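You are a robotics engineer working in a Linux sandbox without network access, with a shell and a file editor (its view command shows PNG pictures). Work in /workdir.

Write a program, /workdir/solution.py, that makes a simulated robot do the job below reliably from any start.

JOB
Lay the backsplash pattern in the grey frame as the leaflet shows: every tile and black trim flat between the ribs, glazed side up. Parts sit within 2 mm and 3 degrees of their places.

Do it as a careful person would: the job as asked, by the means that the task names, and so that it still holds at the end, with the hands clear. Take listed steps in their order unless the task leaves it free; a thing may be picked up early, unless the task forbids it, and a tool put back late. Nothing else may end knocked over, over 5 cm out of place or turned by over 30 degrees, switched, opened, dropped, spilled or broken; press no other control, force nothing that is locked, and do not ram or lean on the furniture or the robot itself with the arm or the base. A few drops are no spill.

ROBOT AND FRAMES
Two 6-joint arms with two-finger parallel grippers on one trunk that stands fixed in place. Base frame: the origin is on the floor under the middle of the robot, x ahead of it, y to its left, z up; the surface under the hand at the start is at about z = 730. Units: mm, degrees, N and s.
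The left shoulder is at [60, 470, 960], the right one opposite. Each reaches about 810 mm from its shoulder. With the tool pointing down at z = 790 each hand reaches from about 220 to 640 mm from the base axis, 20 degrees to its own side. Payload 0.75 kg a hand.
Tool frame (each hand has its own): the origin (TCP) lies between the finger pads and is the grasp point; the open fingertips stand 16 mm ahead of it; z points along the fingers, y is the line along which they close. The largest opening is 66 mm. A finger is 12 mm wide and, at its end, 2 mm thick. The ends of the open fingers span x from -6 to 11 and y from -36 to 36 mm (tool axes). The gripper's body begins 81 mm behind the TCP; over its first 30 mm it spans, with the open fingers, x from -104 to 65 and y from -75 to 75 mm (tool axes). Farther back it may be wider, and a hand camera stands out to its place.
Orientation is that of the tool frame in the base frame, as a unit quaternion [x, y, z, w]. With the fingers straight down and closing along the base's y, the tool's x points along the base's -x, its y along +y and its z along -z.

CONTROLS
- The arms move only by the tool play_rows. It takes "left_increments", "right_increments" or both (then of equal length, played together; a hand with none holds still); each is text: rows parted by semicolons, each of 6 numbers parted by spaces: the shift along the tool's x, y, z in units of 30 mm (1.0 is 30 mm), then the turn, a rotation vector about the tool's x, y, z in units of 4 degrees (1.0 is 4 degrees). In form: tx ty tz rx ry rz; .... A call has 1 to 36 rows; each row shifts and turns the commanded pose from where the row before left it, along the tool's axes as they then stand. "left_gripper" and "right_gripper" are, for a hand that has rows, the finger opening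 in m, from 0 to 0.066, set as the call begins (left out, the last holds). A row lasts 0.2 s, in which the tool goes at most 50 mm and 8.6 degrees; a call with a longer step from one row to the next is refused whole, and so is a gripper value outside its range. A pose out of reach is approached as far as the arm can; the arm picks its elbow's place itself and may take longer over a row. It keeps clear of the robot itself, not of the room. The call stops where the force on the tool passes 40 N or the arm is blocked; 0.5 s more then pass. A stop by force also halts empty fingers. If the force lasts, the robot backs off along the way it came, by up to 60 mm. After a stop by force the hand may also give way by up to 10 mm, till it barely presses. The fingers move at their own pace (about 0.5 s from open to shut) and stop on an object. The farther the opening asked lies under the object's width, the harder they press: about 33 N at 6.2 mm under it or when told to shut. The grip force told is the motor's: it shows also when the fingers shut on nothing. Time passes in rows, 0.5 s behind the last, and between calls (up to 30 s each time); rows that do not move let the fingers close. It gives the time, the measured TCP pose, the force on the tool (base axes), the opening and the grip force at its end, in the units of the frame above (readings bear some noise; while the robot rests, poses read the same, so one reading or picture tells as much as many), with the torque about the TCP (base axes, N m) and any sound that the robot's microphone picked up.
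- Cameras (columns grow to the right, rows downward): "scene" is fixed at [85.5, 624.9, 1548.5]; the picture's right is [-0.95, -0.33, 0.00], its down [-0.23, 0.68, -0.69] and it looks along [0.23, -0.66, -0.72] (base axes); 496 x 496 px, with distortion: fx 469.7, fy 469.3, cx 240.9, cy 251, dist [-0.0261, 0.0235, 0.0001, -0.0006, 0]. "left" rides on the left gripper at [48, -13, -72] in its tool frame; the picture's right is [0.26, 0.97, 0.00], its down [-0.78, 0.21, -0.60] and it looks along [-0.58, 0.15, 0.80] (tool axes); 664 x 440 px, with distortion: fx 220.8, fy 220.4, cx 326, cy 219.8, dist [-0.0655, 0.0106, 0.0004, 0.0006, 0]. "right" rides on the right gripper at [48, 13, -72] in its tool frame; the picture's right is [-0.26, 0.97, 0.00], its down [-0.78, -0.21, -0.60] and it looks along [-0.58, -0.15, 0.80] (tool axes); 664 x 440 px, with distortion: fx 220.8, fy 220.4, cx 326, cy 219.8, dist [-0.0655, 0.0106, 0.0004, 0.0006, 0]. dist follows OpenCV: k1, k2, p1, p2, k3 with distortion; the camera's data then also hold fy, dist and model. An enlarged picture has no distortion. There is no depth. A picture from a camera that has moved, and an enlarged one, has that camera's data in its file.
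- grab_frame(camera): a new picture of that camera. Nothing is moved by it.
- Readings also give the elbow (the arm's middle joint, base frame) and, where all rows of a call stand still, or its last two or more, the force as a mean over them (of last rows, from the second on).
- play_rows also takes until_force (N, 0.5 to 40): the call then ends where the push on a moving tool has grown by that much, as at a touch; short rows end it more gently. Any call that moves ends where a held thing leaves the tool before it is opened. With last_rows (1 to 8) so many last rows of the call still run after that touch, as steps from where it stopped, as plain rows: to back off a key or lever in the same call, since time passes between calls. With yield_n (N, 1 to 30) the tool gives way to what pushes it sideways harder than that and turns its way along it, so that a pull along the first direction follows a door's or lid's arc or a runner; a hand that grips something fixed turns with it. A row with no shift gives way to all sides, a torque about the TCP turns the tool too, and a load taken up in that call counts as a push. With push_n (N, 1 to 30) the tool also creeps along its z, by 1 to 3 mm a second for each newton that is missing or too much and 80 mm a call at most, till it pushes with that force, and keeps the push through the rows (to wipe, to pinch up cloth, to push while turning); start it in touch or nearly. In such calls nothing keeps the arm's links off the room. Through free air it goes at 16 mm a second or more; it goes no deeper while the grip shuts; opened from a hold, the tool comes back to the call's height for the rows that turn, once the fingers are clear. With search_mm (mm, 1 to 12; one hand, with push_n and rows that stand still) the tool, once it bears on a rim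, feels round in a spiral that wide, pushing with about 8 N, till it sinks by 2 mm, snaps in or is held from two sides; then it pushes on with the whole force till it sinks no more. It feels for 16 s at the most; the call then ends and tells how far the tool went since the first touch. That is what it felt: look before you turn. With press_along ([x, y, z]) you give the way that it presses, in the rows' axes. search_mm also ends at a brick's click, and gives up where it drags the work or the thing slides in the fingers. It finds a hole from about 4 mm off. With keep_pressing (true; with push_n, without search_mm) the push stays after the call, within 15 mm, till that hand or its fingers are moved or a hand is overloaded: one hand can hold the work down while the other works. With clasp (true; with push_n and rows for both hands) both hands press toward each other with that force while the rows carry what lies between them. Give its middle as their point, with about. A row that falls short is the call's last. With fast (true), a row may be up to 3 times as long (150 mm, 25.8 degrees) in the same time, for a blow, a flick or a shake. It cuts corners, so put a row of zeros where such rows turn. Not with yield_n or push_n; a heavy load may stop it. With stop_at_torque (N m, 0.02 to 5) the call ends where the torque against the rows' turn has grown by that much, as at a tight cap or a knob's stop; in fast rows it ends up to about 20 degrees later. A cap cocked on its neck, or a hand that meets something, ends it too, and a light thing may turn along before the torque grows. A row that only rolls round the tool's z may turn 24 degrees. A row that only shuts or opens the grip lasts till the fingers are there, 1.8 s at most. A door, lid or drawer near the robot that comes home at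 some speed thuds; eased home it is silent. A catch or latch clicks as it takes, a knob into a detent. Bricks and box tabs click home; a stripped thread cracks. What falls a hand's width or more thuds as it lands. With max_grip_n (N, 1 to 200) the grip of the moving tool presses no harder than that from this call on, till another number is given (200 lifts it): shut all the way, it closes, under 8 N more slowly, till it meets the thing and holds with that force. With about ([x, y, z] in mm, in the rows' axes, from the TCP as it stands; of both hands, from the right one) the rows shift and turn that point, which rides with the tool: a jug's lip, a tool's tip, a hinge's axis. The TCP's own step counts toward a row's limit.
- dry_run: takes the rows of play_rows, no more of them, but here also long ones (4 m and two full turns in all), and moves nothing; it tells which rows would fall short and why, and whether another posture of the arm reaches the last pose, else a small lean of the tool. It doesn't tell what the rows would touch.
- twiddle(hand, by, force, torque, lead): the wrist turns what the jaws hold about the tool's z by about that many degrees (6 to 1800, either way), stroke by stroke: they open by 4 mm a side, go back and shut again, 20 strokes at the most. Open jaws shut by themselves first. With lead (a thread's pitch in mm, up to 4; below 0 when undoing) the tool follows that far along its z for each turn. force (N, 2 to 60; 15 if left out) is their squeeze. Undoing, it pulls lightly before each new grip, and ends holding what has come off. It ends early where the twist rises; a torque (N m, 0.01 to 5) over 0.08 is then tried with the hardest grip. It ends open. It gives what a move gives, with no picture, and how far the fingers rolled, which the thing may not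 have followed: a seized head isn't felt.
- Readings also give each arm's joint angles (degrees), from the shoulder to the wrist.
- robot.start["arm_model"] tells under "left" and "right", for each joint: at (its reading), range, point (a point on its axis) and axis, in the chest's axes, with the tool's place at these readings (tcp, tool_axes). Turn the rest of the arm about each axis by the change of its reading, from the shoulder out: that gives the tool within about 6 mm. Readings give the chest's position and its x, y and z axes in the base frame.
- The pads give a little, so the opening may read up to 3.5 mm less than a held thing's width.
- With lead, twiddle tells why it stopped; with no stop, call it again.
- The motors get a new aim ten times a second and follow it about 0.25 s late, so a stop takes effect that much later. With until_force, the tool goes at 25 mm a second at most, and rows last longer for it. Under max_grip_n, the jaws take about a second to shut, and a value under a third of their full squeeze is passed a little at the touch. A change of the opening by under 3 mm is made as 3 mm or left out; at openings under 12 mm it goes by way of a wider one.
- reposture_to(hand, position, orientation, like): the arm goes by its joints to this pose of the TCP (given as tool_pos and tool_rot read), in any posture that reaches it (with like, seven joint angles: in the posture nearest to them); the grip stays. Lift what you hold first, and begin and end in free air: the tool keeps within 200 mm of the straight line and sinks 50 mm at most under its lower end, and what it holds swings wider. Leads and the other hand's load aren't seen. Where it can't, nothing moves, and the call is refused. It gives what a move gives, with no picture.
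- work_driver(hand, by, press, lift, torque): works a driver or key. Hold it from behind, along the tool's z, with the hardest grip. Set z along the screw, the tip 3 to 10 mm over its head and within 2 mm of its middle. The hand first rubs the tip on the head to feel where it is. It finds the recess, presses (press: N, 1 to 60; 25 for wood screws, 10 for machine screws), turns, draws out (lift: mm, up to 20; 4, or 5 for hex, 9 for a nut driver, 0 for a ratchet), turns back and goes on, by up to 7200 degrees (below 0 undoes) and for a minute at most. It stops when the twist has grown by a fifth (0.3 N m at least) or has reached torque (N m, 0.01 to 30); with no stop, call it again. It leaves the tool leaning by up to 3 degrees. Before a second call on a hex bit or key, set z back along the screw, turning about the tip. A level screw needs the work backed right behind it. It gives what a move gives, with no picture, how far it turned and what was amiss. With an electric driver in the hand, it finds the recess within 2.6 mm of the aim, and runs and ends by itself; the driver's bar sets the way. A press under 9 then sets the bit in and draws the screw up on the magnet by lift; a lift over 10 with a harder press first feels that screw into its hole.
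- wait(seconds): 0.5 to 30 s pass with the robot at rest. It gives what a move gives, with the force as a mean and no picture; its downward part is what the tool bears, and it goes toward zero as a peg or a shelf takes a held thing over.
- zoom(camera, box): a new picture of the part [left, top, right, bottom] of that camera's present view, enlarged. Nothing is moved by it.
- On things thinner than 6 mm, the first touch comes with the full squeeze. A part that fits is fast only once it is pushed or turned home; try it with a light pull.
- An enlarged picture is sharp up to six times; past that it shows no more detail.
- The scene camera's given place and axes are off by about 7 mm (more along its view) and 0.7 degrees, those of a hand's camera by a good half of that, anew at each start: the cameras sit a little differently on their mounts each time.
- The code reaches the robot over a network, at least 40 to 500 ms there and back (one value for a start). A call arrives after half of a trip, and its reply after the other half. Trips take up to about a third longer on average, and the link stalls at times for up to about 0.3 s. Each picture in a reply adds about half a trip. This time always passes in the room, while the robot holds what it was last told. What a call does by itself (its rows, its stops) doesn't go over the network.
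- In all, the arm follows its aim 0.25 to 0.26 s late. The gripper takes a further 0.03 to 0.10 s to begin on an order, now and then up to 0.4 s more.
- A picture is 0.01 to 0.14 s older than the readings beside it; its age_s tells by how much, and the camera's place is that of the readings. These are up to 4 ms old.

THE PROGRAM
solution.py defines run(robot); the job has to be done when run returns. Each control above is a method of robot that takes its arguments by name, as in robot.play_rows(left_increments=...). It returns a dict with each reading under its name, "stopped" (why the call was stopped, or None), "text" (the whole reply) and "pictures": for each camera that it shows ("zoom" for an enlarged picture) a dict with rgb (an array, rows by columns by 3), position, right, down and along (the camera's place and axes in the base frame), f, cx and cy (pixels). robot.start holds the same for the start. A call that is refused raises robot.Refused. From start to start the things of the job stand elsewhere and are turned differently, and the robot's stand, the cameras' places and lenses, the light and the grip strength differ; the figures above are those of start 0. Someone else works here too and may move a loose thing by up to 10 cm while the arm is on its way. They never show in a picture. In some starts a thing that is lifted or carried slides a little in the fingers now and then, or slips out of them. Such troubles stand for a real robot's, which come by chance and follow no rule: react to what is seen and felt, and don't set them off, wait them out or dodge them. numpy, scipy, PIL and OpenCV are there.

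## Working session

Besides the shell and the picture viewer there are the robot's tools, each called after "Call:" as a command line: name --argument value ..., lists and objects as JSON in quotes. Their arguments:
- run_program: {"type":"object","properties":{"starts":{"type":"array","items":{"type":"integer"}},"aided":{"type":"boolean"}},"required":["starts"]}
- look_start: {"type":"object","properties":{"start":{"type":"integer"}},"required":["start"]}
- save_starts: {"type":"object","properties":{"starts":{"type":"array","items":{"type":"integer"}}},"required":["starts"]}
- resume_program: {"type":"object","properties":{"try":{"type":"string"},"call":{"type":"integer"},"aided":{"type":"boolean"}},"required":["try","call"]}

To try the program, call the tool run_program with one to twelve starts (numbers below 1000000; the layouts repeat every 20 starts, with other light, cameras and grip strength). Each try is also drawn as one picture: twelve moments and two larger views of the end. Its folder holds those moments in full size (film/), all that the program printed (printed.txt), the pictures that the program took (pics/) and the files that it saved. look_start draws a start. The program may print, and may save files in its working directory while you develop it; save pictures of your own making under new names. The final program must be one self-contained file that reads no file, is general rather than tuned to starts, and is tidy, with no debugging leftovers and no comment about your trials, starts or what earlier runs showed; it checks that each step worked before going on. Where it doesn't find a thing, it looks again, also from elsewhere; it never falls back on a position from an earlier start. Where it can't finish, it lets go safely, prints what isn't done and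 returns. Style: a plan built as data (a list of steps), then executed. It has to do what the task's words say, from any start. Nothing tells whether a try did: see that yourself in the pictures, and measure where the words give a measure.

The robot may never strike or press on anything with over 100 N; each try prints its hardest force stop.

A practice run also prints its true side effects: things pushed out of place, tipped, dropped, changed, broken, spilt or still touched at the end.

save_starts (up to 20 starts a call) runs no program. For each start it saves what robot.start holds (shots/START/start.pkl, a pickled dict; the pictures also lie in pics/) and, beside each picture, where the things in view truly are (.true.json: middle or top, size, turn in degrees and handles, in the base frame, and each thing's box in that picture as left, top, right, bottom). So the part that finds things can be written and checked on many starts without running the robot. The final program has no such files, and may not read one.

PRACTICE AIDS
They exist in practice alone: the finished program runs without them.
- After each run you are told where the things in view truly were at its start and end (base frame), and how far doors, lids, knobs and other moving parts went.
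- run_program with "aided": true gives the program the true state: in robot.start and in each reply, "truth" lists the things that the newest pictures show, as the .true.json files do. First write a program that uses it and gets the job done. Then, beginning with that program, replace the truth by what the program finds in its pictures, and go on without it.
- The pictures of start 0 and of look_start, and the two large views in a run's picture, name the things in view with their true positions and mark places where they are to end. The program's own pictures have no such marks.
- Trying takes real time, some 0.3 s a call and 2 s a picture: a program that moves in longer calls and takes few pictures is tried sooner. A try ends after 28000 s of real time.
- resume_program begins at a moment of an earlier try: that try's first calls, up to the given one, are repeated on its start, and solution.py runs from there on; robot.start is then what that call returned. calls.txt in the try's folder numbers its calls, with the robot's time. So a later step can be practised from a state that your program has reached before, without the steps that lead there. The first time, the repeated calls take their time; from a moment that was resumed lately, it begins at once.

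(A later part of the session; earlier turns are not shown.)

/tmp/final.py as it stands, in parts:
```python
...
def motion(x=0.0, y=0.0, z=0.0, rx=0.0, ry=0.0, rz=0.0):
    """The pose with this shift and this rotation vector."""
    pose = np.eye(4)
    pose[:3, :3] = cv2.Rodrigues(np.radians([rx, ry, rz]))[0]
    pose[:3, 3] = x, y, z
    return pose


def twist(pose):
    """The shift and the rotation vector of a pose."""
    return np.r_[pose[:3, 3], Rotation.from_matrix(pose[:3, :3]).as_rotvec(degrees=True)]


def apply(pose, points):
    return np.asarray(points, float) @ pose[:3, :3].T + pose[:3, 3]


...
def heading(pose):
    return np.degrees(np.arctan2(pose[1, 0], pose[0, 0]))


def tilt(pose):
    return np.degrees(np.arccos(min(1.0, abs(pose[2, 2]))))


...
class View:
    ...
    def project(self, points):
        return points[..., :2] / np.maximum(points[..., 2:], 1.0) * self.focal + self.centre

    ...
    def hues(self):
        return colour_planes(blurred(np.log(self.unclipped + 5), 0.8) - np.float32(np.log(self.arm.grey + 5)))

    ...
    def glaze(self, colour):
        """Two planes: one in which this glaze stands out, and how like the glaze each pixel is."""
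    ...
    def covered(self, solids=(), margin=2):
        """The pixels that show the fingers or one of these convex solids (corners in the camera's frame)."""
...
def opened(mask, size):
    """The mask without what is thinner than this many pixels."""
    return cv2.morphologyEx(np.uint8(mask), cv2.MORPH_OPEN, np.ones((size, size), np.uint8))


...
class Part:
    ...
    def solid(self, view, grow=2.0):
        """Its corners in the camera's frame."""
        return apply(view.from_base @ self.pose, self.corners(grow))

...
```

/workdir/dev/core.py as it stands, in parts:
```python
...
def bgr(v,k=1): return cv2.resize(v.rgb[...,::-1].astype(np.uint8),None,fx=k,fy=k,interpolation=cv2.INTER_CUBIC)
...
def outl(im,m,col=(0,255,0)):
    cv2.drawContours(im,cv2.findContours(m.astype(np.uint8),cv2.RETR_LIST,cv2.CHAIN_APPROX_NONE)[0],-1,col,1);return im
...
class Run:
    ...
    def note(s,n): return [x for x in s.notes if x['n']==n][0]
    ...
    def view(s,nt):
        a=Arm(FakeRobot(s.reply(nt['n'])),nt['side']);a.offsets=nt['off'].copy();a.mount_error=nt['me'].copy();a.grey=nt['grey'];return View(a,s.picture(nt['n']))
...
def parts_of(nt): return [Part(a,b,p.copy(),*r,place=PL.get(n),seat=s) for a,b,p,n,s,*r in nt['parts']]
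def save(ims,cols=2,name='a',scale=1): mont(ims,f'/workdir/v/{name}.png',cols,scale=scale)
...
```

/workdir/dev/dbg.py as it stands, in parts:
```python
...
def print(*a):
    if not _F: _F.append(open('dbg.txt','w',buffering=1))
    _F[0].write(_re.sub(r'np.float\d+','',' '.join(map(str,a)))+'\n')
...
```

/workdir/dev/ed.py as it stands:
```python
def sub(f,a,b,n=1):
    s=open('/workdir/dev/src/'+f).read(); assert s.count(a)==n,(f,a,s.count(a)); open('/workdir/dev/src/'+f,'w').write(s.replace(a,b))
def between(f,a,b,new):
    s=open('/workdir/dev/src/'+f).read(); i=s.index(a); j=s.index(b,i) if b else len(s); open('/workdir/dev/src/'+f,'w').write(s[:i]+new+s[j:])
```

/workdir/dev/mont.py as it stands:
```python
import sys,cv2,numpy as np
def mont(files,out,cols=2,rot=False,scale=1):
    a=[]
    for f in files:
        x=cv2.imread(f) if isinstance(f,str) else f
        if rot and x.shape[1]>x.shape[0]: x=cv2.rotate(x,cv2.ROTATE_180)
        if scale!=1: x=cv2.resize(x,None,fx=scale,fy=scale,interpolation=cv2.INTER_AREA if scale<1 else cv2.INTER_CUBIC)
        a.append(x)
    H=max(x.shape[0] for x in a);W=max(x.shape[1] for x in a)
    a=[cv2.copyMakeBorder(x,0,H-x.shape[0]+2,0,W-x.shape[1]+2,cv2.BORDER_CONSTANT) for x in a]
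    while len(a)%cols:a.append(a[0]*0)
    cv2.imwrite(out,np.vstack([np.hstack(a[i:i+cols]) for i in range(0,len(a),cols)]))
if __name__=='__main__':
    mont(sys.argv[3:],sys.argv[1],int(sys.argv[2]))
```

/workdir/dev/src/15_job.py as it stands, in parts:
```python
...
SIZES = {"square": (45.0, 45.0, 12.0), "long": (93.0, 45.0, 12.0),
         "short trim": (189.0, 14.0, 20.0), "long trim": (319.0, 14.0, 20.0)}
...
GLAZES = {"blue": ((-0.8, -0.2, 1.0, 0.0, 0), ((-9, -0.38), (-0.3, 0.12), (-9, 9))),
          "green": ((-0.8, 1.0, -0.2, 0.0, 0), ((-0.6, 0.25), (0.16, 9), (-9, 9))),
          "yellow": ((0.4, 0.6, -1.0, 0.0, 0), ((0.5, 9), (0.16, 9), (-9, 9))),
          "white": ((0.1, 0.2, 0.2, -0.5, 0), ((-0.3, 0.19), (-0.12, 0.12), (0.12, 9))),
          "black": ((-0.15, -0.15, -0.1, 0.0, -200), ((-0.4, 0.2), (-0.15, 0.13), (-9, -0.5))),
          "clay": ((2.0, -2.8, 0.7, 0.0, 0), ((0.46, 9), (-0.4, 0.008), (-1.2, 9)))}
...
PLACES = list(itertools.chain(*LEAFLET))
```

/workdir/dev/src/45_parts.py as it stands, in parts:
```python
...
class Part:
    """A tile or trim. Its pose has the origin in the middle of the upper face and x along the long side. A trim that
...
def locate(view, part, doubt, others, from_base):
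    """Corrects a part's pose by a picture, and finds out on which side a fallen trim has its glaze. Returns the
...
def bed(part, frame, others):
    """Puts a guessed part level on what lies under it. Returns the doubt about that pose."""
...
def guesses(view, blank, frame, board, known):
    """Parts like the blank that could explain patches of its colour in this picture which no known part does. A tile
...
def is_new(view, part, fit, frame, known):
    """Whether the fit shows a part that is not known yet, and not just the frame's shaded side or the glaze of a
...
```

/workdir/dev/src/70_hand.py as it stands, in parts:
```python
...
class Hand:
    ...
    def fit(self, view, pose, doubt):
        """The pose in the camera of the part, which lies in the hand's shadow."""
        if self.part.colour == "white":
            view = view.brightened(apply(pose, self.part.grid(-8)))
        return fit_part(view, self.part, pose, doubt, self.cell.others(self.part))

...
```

View /workdir/v/a.png

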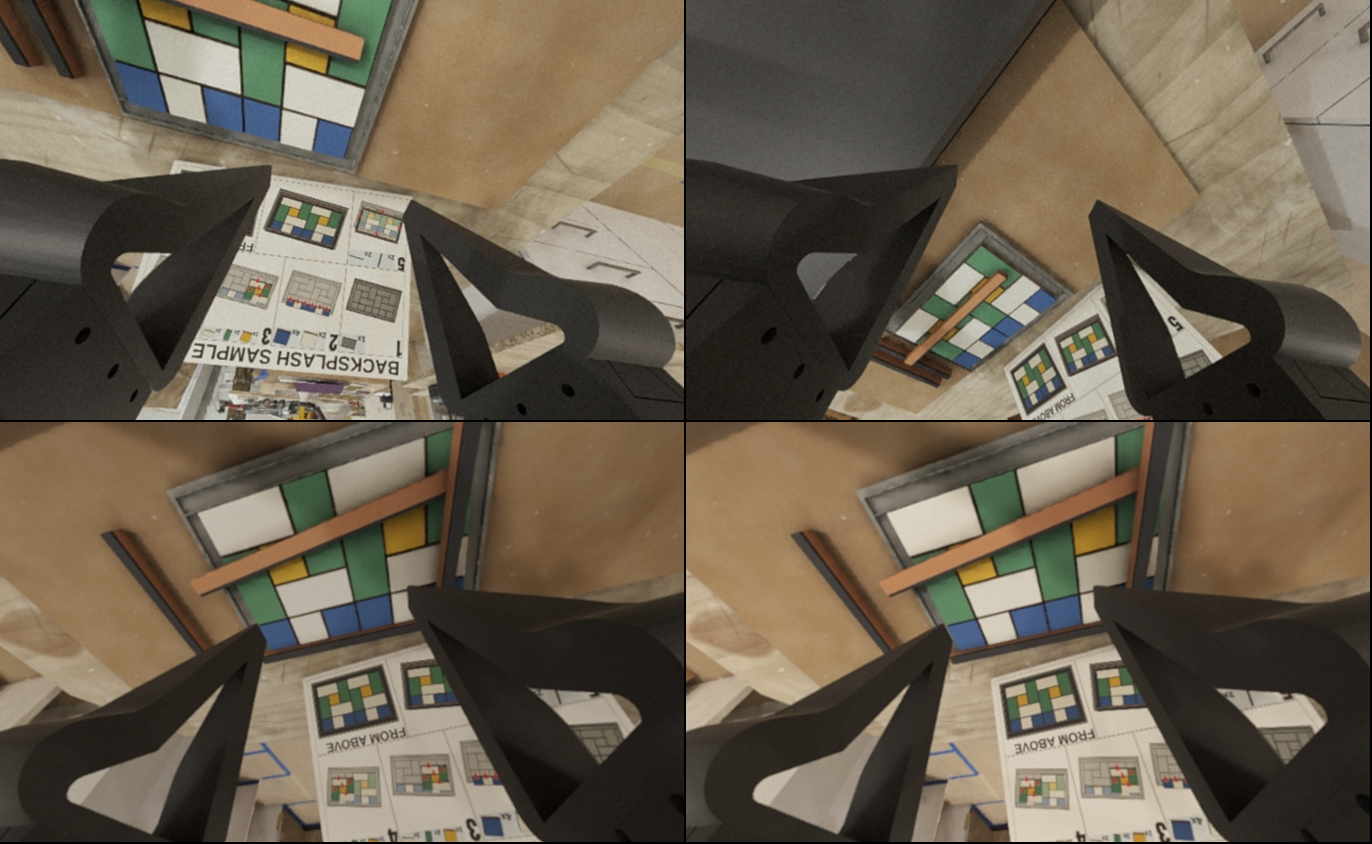

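```bash
cd /workdir/dev; cat > q84.py <<'E'
from core import *
r=Run(int(sys.argv[1]),int(sys.argv[2]));ims=[];c=np.array(eval(sys.argv[4]),float);h=int(sys.argv[5]) if len(sys.argv)>5 else 110
for n in eval(sys.argv[3]):
    nt=r.note(n);v=r.view(nt);u=v.project(apply(v.from_base,c[None]))[0].astype(int);im=cv2.copyMakeBorder(bgr(v),300,300,300,300,0)
    x,y=np.clip(u,-150,750)+300;ims.append(cv2.resize(im[y-h*3//4:y+h*3//4,x-h:x+h],(440,330),interpolation=cv2.INTER_CUBIC));print(n,nt['side'],inv(v.from_base)[:3,3].round())
save(ims,3)
E
python3 q84.py 36 2000 "[533,535,537,766,770,808]" "(375,-60,780)"; f=../runs/036_start2000/dbg.txt; n=$(grep -n "far trim: the" $f | head -1 | cut -d: -f1); sed -n "$n,+14p" $f | cut -c1-170
```

```text
533 right [ 335.  -61. 1040.]
535 right [ 393. -119.  985.]
537 right [ 371. -116. 1085.]
766 right [ 434. -123.  943.]
770 right [ 501. -362.  873.]
808 right [347.  10. 911.]
far trim: the right arm stopped on its way: INJECTED drop
   frame right 1245 1524 moved [ 0.08 -1.19  0.17  0.03 -0.06 -0.15]
   locate long trim [((1.54), 73, 177, 0)] [-0.   -0.5  -0.17 -0.    0.18 -1.69]
   locate long trim [((1.13), 25, 238, 0)] [-0.02 -2.16  0.79 -0.   -0.06  0.88]
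   locate long trim [((0.59), 0, 0, 0)] [ 0. -0.  0.  0. -0. -0.]
   locate long trim [((1.39), 30, 197, 0)] [-0.17  0.85  0.67  0.   -0.18  0.63]
   locate long trim [((0.95), 14, 55, 0)] [ 0.01  5.36  4.8   0.    0.23 -2.65]
   locate long trim [((1.01), 44, 102, 0)] [ 0.   13.3  -2.85  0.   -0.02  0.93]
   locate long trim [((0.97), 36, 119, 0)] [-0.    3.29 -1.34  0.    0.25  3.23]
   locate long trim [((1.25), 51, 151, 0)] [-0.01  2.05  0.65  0.   -0.51 -2.06]
   locate long trim [((1.0), 10, 208, 0)] [ 0.    0.32  2.56  0.   -0.26 -0.21]
   locate long trim [((1.15), 16, 178, 0)] [ 0.   -0.27  0.43  0.   -0.32 -0.69]
   locate long trim [((1.31), 1, 195, 0)] [ 0.    0.58  0.23  0.   -0.06  0.93]
   locate long trim [((2.65), 111, 139, 0)] [-0.   -0.16  0.86 -0.   -0.56  0.16]
   frame left 853 939 moved [-0.58  0.25  0.1   0.09  0.02  0.06]
```

View /workdir/v/a.png

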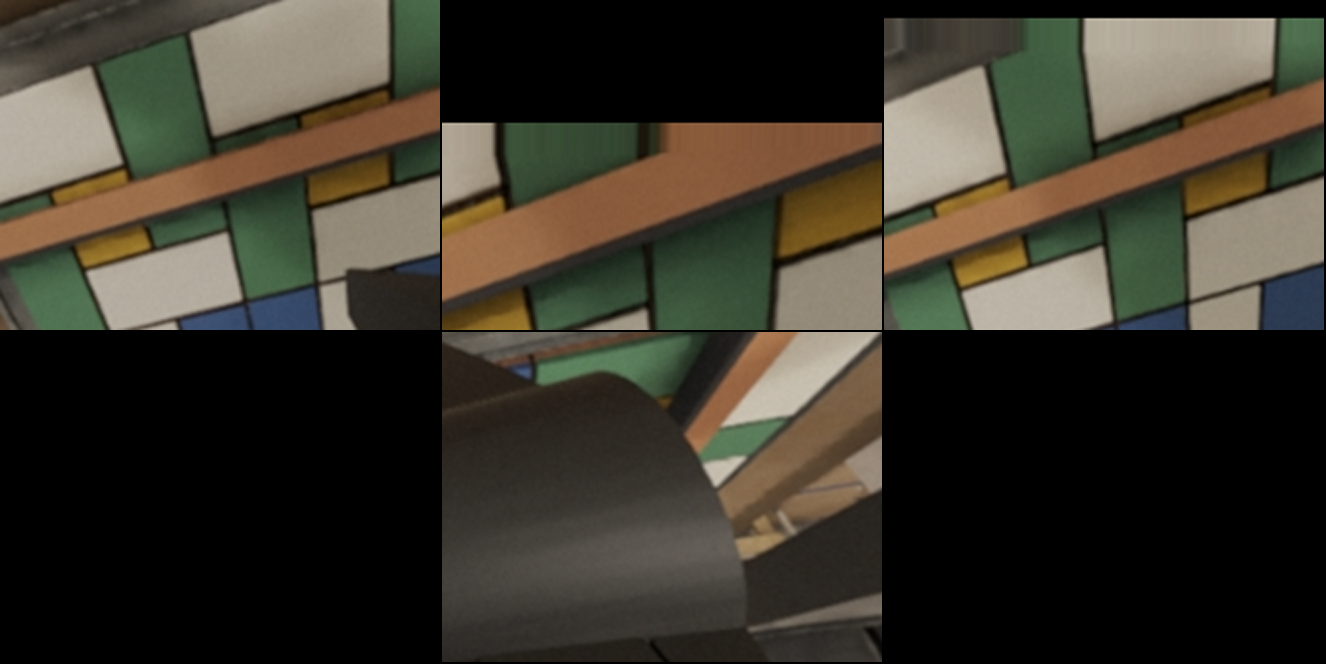

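```bash
cd /workdir/dev; sed -n 1,140p src/30_view.py
```

```text
# ---------------------------------------------------------------- pictures

# A finger, in the tool frame, with y counted from its pad: the tip's corners and the edges that start there.
TIP_NEAR, TIP_OUTER, TIP_FAR = np.array([[7.79, 0, 17.39], [7.67, 1.58, 17.78], [-2.06, -0.15, 17.04]])
EDGE_OUTER, EDGE_FAR = np.array([[0.195, 0.442, -1], [-0.368, 0.102, -1]])
FINGER_BULK = [
    np.array([TIP_NEAR, TIP_OUTER, TIP_FAR, TIP_OUTER + 66 * EDGE_OUTER, TIP_FAR + 75 * EDGE_FAR, (20, 5, -49)]),
    np.array([(x, y, z) for x, z in ((21, -41), (27, -46), (30, -53), (30, -80), (-20, -80), (-20, -52))
              for y in (4, 28)] + [(30, 45, -80), (-33, 45, -80)], float)]


def camera_mount(side):
    """The hand camera's nominal pose in the tool frame."""
    sign = SIDES[side]
    along, right = np.array([-0.5767, 0.1525 * sign, 0.8026]), np.array([0.2556 * sign, 0.9668, 0.0])
    return axes_pose((48.3, -12.8 * sign, -72.2), right, np.cross(along, right), along)


def axes_pose(position, *axes):
    pose = motion(*position)
    pose[:3, :3] = Rotation.from_matrix(np.transpose(axes)).as_matrix()
    return pose


def on_finger(points, sign, opening):
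    return (np.asarray(points) + (0, opening / 2, 0)) * (1, sign, 1)


def colour_planes(shades):
    red, green, blue = np.moveaxis(shades, -1, 0)
    return np.stack([red - blue, green - (red + blue) / 2, (red + green + blue) / 3], -1)


class View:
    """A hand camera's picture, freed of distortion, with the arm's state at that moment."""

    def __init__(self, arm, picture):
        self.arm, self.opening = arm, arm.opening
        given = axes_pose(picture["position"], picture["right"], picture["down"], picture["along"])
        self.joints = inverse(arm.side, given @ inv(camera_mount(arm.side)))
        self.focal, self.centre = picture["f"], np.array([picture["cx"], picture["cy"]])
        rgb = picture["rgb"].astype(np.float32)
        self.outside = np.ones(rgb.shape[:2], np.uint8)
        self.outside[3:-3, 3:-3] = 0
        if "dist" in picture:
            lens = np.array([[self.focal, 0, self.centre[0]], [0, picture["fy"], self.centre[1]], [0, 0, 1]])
            self.centre = self.centre + 30
            ideal = np.array([[self.focal, 0, self.centre[0]], [0, self.focal, self.centre[1]], [0, 0, 1]])
            maps = cv2.initUndistortRectifyMap(lens, np.array(picture["dist"]), None, ideal,
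                                               (rgb.shape[1] + 60, rgb.shape[0] + 60), cv2.CV_32FC1)
            rgb = cv2.remap(rgb, *maps, cv2.INTER_CUBIC, borderMode=cv2.BORDER_REPLICATE).clip(0, 255)
            self.outside = cv2.remap(self.outside, *maps, cv2.INTER_NEAREST, borderValue=1)
            self.outside[:, :3] = self.outside[:, -3:] = self.outside[:3] = self.outside[-3:] = 1
        self.rgb = rgb
        self.shades = np.log(rgb + 5)
        self.light = self.shades.mean(2)
        self.glazes = {}

    @property
    def from_tool(self):
        return inv(camera_mount(self.arm.side)) @ motion(*self.arm.mount_error)

    @property
    def from_base(self):
        return self.from_tool @ inv(forward(self.arm.side, self.joints + self.arm.offsets))

    def project(self, points):
        return points[..., :2] / np.maximum(points[..., 2:], 1.0) * self.focal + self.centre

    def at(self, image, pixels):
        rows = np.clip(pixels[..., 1] + 0.5, 0, image.shape[0] - 1).astype(int)
        return image[rows, np.clip(pixels[..., 0] + 0.5, 0, image.shape[1] - 1).astype(int)]

    @cached_property
    def unclipped(self):
        """The picture, with what an overexposed camera cuts off as much lighter than grey as white glaze is."""
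        cut_off = np.clip((blurred(self.rgb.min(2), 0.8) - 225) / 29, 0, 1)
        return np.maximum(self.rgb, cut_off[..., None] * np.float32(1.4 * self.arm.grey))

    @cached_property
    def hues(self):
        return colour_planes(blurred(np.log(self.unclipped + 5), 0.8) - np.float32(np.log(self.arm.grey + 5)))

    def brightened(self, points):
        """This view, made so much lighter that white glaze at these points counts as white even in the shade."""
        view, lightness = copy(self), np.median(self.at(self.hues, self.project(points))[:, 2])
        view.hues, view.glazes = self.hues + np.float32((0, 0, np.clip(0.33 - lightness, 0, 0.6))), {}
        return view

    def glaze(self, colour):
        """Two planes: one in which this glaze stands out, and how like the glaze each pixel is."""
        if colour not in self.glazes:
            mix, limits = map(np.float32, GLAZES[colour])
            inside = np.minimum(self.hues - limits[:, 0], limits[:, 1] - self.hues) / np.float32((0.1, 0.06, 0.15))
            balanced = self.unclipped * np.float32(140 / self.arm.grey)
            red, green, blue = cv2.split(balanced)
            highest = np.maximum(np.maximum(red, green), blue)
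            colourfulness = highest - np.minimum(np.minimum(red, green), blue)
            self.glazes[colour] = np.dstack([balanced @ mix[:3] + colourfulness * (mix[3] + mix[4] / (highest + 20)),
                                             np.clip(0.5 + np.minimum.reduce(cv2.split(inside)) / 2, 0, 1)])
        return self.glazes[colour]

    def covered(self, solids=(), margin=2):
        """The pixels that show the fingers or one of these convex solids (corners in the camera's frame)."""
        fingers = [apply(self.from_tool, on_finger(bulk, sign, self.opening))
                   for bulk in FINGER_BULK for sign in (1, -1)]
        mask = np.zeros_like(self.outside)
        for corners in fingers + list(solids):
            front, back = corners[corners[:, 2] > 5], corners[corners[:, 2] <= 5]
            cuts = [a + (b - a) * (a[2] - 5) / (a[2] - b[2]) for a in front for b in back]
            if len(front):
                outline = cv2.convexHull(np.round(self.project(np.array([*front, *cuts]))).astype(np.int32))
                cv2.fillConvexPoly(mask, outline, 1)
        mask[int(self.centre[1] + 0.7 * self.focal):] = 1
        return (cv2.dilate(mask, np.ones((2 * margin + 1,) * 2, np.uint8)) | self.outside) > 0

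    def profiles(self, image, pixels, normals, reach):
        """The image along each normal, in half pixels, averaged a little along the edge."""
        across = np.arange(-2 * reach, 2 * reach + 1)[:, None, None] / 2
        along, normals = np.array([-1.5, 0, 1.5])[:, None], normals[:, None, None]
        grid = pixels[:, None, None] + across * normals + along * normals[..., ::-1] * (-1, 1)
        grid = grid.astype(np.float32).reshape(len(pixels), -1, 2)
        values = cv2.remap(image, grid, None, cv2.INTER_CUBIC, borderMode=cv2.BORDER_REPLICATE)
        return values.reshape(len(pixels), -1, 3, *image.shape[2:]).mean(2)


@dataclass
class Edges:
    """Points on a model's edges, how such an edge shows in a picture, and how far the real ones may lie off."""
    points: np.ndarray
    directions: np.ndarray
    image: np.ndarray
    response: callable
    hidden: np.ndarray
    slop: float = 0.0

    def find(self, view, pose, reach):
        """The visible points' count, and for those found: the points, their pixels and the edges' normals."""
        seen = apply(pose, self.points)
```

```bash
cd /workdir/dev; cat > q85.py <<'E'
from core import *
r=Run(int(sys.argv[1]),int(sys.argv[2]));ims=[];face=sys.argv[4]
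for n in eval(sys.argv[3]):
    nt=r.note(n);v=r.view(nt);im=bgr(v);like=v.glaze(face)[...,1]
    ps=parts_of(nt);alike=[p for p in ps if face in(p.face,'clay')]
    outl(im,opened((like>0.5)&~v.covered([p.solid(v) for p in alike]),3));outl(im,v.covered(),(255,128,0));ims.append(im[20:-60,20:-20]);print(n,nt['grey'],v.rgb.shape)
save(ims,2)
E
python3 q85.py 36 2000 "[533,535,537,539]" clay
```

```text
533 [146.84 140.64 128.4 ] (500, 724, 3)
535 [146.84 140.64 128.4 ] (500, 724, 3)
537 [146.84 140.64 128.4 ] (500, 724, 3)
539 [146.84 140.64 128.4 ] (500, 724, 3)
```

View /workdir/v/a.png

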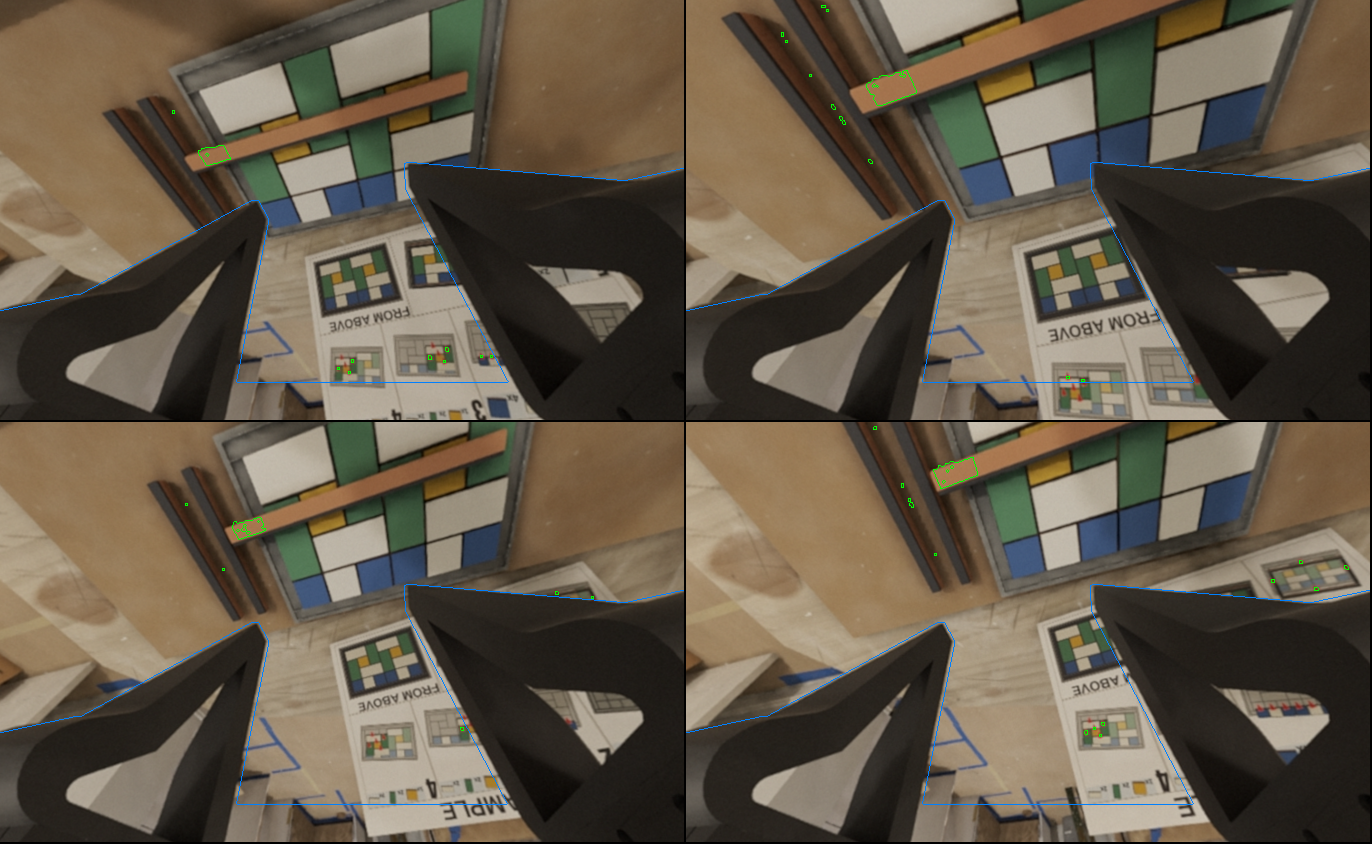

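```bash
cd /workdir/dev; python3 - <<'E'
from ed import *
between('45_parts.py','''def guesses(''','''    patches, blemishes =''','''def guesses(view, blank, frame, board, known):
    """Parts like the blank that could explain patches of its colour in this picture which no known part does. All
    parts show clay, but only on their sides. A tile that lies on its own colour gives itself away by its side, which
    is a blemish on the tiles under it."""
    camera, (length, width, _) = inv(view.from_base), blank.size
    fringe = cv2.dilate(view.covered().astype(np.uint8), np.ones((5, 5), np.uint8)) > 0
    alike = [part for part in known if blank.face in (part.face, "clay")]
    faces = view.covered([part.solid(view, 2.5 if blank.fallen else -3.0)[::2]
                          for part in alike if part.place and not part.is_trim], margin=0)
    explained = view.covered([part.solid(view) for part in alike]) & ~(faces & (blank.face == "clay"))
    like = view.glaze(blank.face)[..., 1] > 0.5
''')
E
cat > q86.py <<'E'
# offline discover on the 'at' notes with parts missing: q86 RUN START FROM TO [count]
from core import *
import builtins
def say(*a): pass
import core;core.say=say;guesses.__globals__['say']=say
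def disc(r,nt,verbose=False):
    v=r.view(nt);ps=parts_of(nt);miss=Counter(p.kind for p in PLACES)-Counter(p.kind for p in ps);F=nt['frame'];B=motion(*r.notes[8]['frame'][:3,3]);out=[]
    for fallen,shape,colour in itertools.product((0,1),SIZES,GLAZES):
        b=Part(colour,shape,None,fallen)
        if b.kind in miss and (b.is_trim or not fallen):
            for p in guesses(v,b,F,B,ps):
                d=bed(p,F,ps);fit=locate(v,p,d,ps,v.from_base)
                ok=bool(fit and is_new(v,p,fit,F,ps))
                if ok or verbose and fit: out.append(f"{'NEW' if ok else 'no'} {colour} {shape} f{p.fallen} {fit.agreeing}/{fit.visible} {twist(inv(F)@p.pose)[[0,1,2]].round()} {heading(p.pose):.0f} t{tilt(p.pose):.0f}")
    return out
if __name__=='__main__':
  for a in sys.argv[1:]:
    n,s,a,b=map(int,a.split(':'));r=Run(n,s);print('==',s)
    for nt in [x for x in r.notes if a<=x['n']<=b and x['tag']=='at']: print(nt['n'],len(nt['parts']),*disc(r,nt,True),sep=' | ')
E
for s in 2002 2010 2004; do grep -n "STEP\|INJECTED" ../runs/036_start$s/dbg.txt | grep -B1 -A1 INJECTED | grep -o "call [0-9]*" | tr '\n' ' '; echo; done; python3 q86.py 36:2000:530:545 36:2002:660:685 36:2010:770:790 36:2010:940:960 36:2004:85:112
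```

```text
call 118 call 151 call 293 call 317 call 384 call 406 call 650 call 811 call 878 call 905 
call 93 call 125 call 190 call 214 call 270 call 295 call 360 call 383 call 521 call 543 call 662 call 686 call 711 call 734 call 754 call 876 call 929 call 1070 
call 77 call 265 call 391 call 430 
== 2000
533 | 19 | NEW black long trim f-1 171/175 [-30. -34.  26.] 90 t1
535 | 19
537 | 19 | NEW black long trim f-1 237/238 [-31. -35.  27.] 90 t0
539 | 19
541 | 19
543 | 19 | NEW black long trim f-1 225/238 [-31. -37.  28.] 90 t0
545 | 19 | NEW black long trim f-1 135/149 [-30. -34.  25.] 90 t0
== 2002
669 | 19 | NEW black short trim f-1 100/102 [-39.  61.  25.] 179 t1
671 | 19
673 | 19 | no black short trim f0 111/148 [  13. -124.   36.] 180 t0 | NEW black short trim f-1 148/152 [-38.  62.  25.] 179 t1
675 | 19 | NEW black short trim f-1 146/152 [-39.  60.  20.] 180 t3
677 | 19
679 | 19
681 | 19 | NEW black short trim f-1 101/102 [-39.  61.  22.] 179 t2
683 | 19
685 | 19
== 2010
772 | 19
774 | 19
776 | 19
778 | 19
780 | 19
782 | 19
785 | 19
788 | 19
== 2010
946 | 19
948 | 19
950 | 19
952 | 19
954 | 19 | no black short trim f-1 51/82 [-95. -61.  18.] 4 t0
956 | 19
959 | 19
== 2004
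97 | 19
100 | 19
102 | 19
104 | 19
106 | 19
109 | 19
112 | 19
```

```bash
cd /workdir/dev; grep -h "found" ../runs/036_start2010/dbg.txt | tail -4; grep -h "found" ../runs/036_start2004/dbg.txt | tail -5;  python3 q85.py 36 2010 "[772,776,946,950]" clay; cp ../v/a.png ../v/b.png;  python3 q85.py 36 2004 "[97,100,102,104]" blue
```

```text
      found green long 0 [358.68  14.76 776.8   -0.72  -1.03  95.4 ]
      found white long 0 [424.15 283.08 763.25  -8.89   8.7  115.43]
      found black long trim 0 [438.35 105.3  786.56  -0.03   0.03  93.83]
      found black short trim 0 [344.89   6.59 787.15   0.01   0.05   4.5 ]
      found black short trim 0 [ 544.63 -162.07  761.7    -0.      0.05    0.19]
      found black short trim 0 [ 544.63 -115.74  761.7    -0.      0.06    0.18]
      found white square 0 [624.33 153.48 771.55 -21.16  -1.52   0.27]
      found blue square 0 [617.17 106.   778.11  -0.49   8.78   0.97]
      found blue square 0 [618.22  91.72 774.21  -2.57   5.39  -0.4 ]
772 [173.17 166.01 157.16] (500, 724, 3)
776 [173.17 166.01 157.16] (500, 724, 3)
946 [173.17 166.01 157.16] (500, 724, 3)
950 [173.17 166.01 157.16] (500, 724, 3)
97 [197.05 194.77 181.65] (500, 724, 3)
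100 [144.49 146.35 136.46] (500, 724, 3)
102 [144.49 146.35 136.46] (500, 724, 3)
104 [144.49 146.35 136.46] (500, 724, 3)
```

View /workdir/v/b.png

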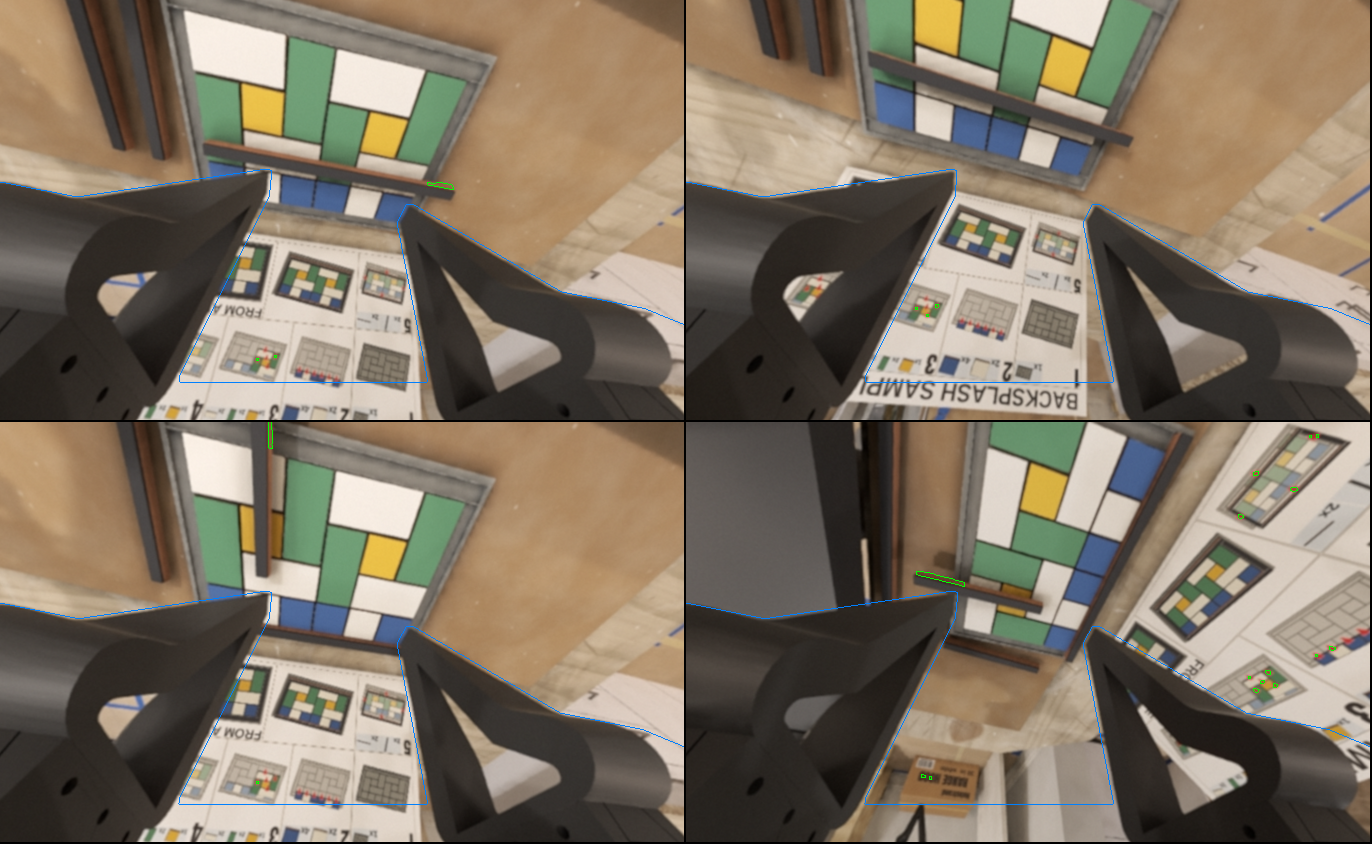

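View /workdir/v/a.png

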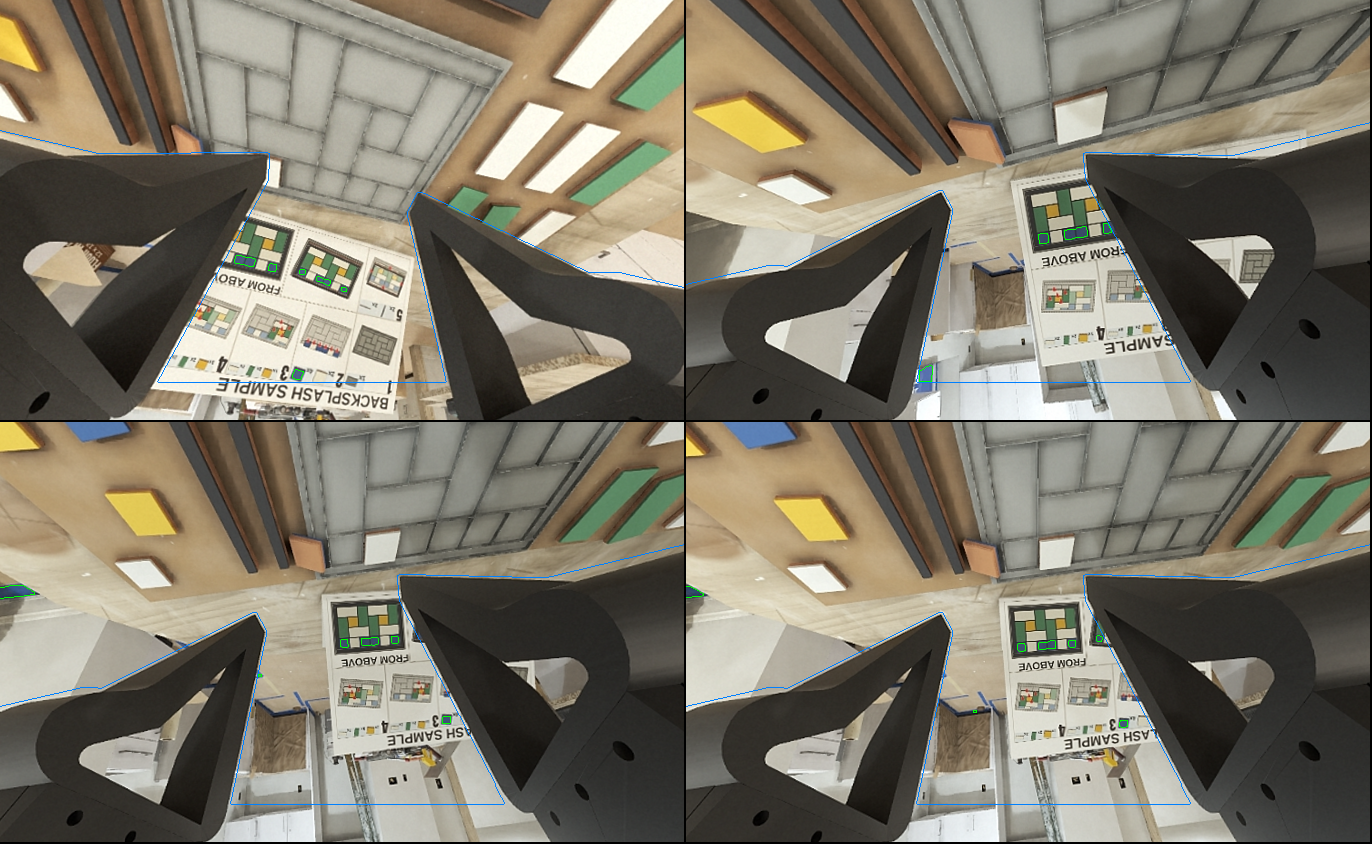

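```bash
cd /workdir/dev; python3 q85.py 36 2010 "[776,778,946,954]" black; sed -n 140,250p src/30_view.py | grep -n "def \|opened" 
```

```text
776 [173.17 166.01 157.16] (500, 724, 3)
778 [173.17 166.01 157.16] (500, 724, 3)
946 [173.17 166.01 157.16] (500, 724, 3)
954 [173.17 166.01 157.16] (500, 724, 3)
18:def ridge_response(profiles):
22:def falling_response(level):
36:    def support(self):
40:def fit_edges(view, pose, prior, edge_sets, reaches, expected=None, swell=0.01):
66:def search(view, pose, prior, stages, seed=0, count=1500):
80:def blurred(image, sigma):
84:def opened(mask, size):
89:def locate_fingers(view):
```

View /workdir/v/a.png

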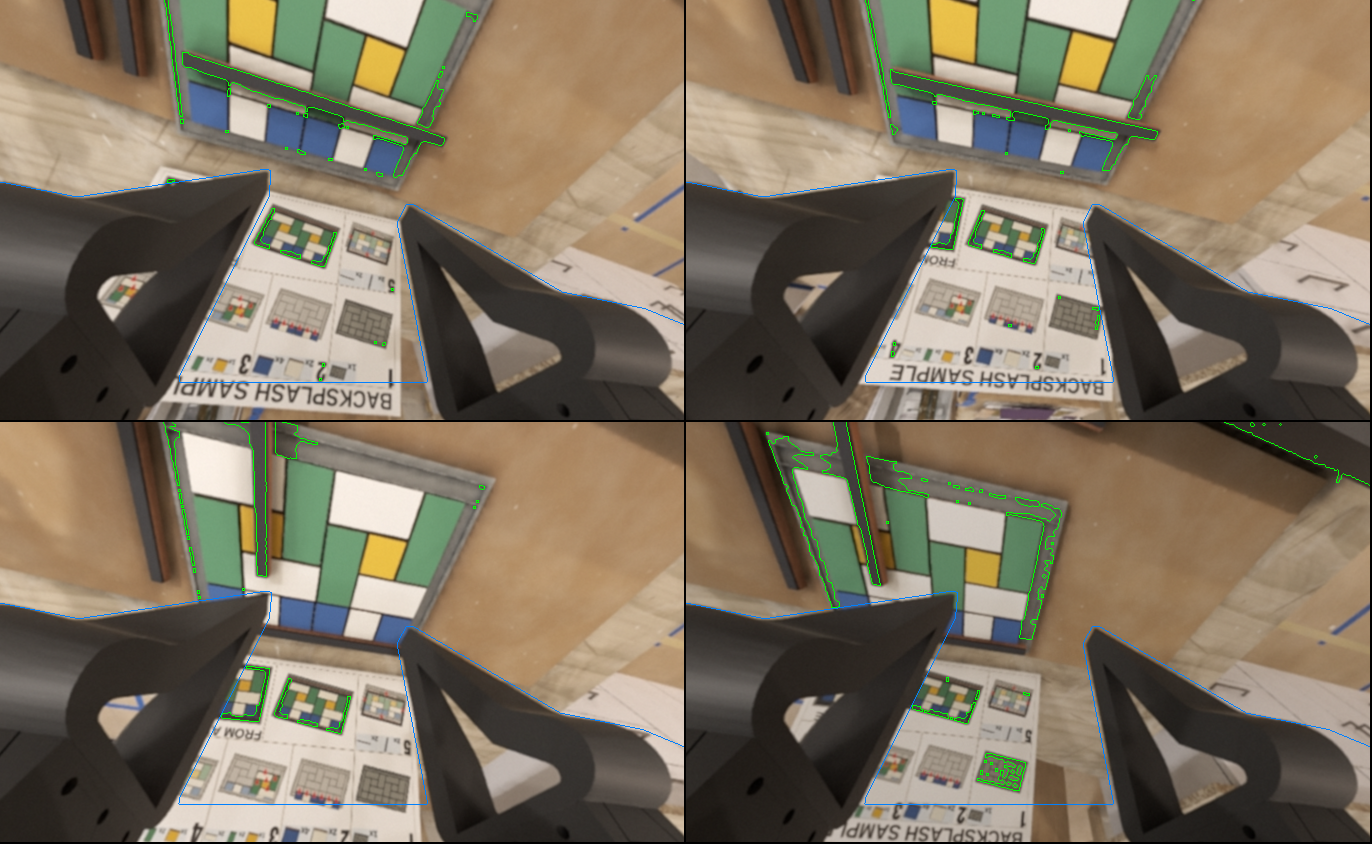

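```bash
cd /workdir/dev; sed -n '/^def guesses/,/^def is_new/p' src/45_parts.py | sed -n 8,20p; cat > q87.py <<'E'
from core import *
r=Run(36,2010);ims=[]
for n in (776,954,778,946):
    nt=r.note(n);v=r.view(nt);im=bgr(v);like=v.glaze('black')[...,1]>0.5;L=v.hues[...,2]
    ps=parts_of(nt);ex=v.covered([p.solid(v) for p in ps if p.face=='black'])
    outl(im,opened(like&~ex,7),(0,0,255));outl(im,opened(like&~ex&(L<-0.75),3),(0,255,0));ims.append(cv2.resize(im[20:240,130:500],None,fx=1.8,fy=1.8));print(n,np.percentile(L[opened(like&~ex,7)>0],[10,50,90]))
save(ims,2)
E
python3 q87.py
```

```text
    faces = view.covered([part.solid(view, 2.5 if blank.fallen else -3.0)[::2]
                          for part in alike if part.place and not part.is_trim], margin=0)
    explained = view.covered([part.solid(view) for part in alike]) & ~(faces & (blank.face == "clay"))
    like = view.glaze(blank.face)[..., 1] > 0.5
    patches, blemishes = opened(like & ~explained, 3), opened(faces & ~like & ~fringe & (not blank.is_trim), 2)
    scores = np.where(patches, 1.0, np.where(explained & (like | blank.is_trim), 0.0, -1.0))
    for contour in cv2.findContours(patches | blemishes, cv2.RETR_LIST, cv2.CHAIN_APPROX_NONE)[0]:
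        pixels = contour[:, 0].astype(float)
        rays = np.c_[(pixels - view.centre) / view.focal, np.ones(len(pixels))] @ camera[:3, :3].T
        if len(pixels) < 30 or view.at(fringe, pixels).any() or rays[:, 2].max() > -0.4:
            continue
        part = replace(blank, pose=motion(z=FLOOR_Z))
        for _ in range(2):
776 [-0.88 -0.81 -0.59]
954 [-1.26 -0.95 -0.6 ]
778 [-0.87 -0.83 -0.6 ]
946 [-0.87 -0.76 -0.62]
```

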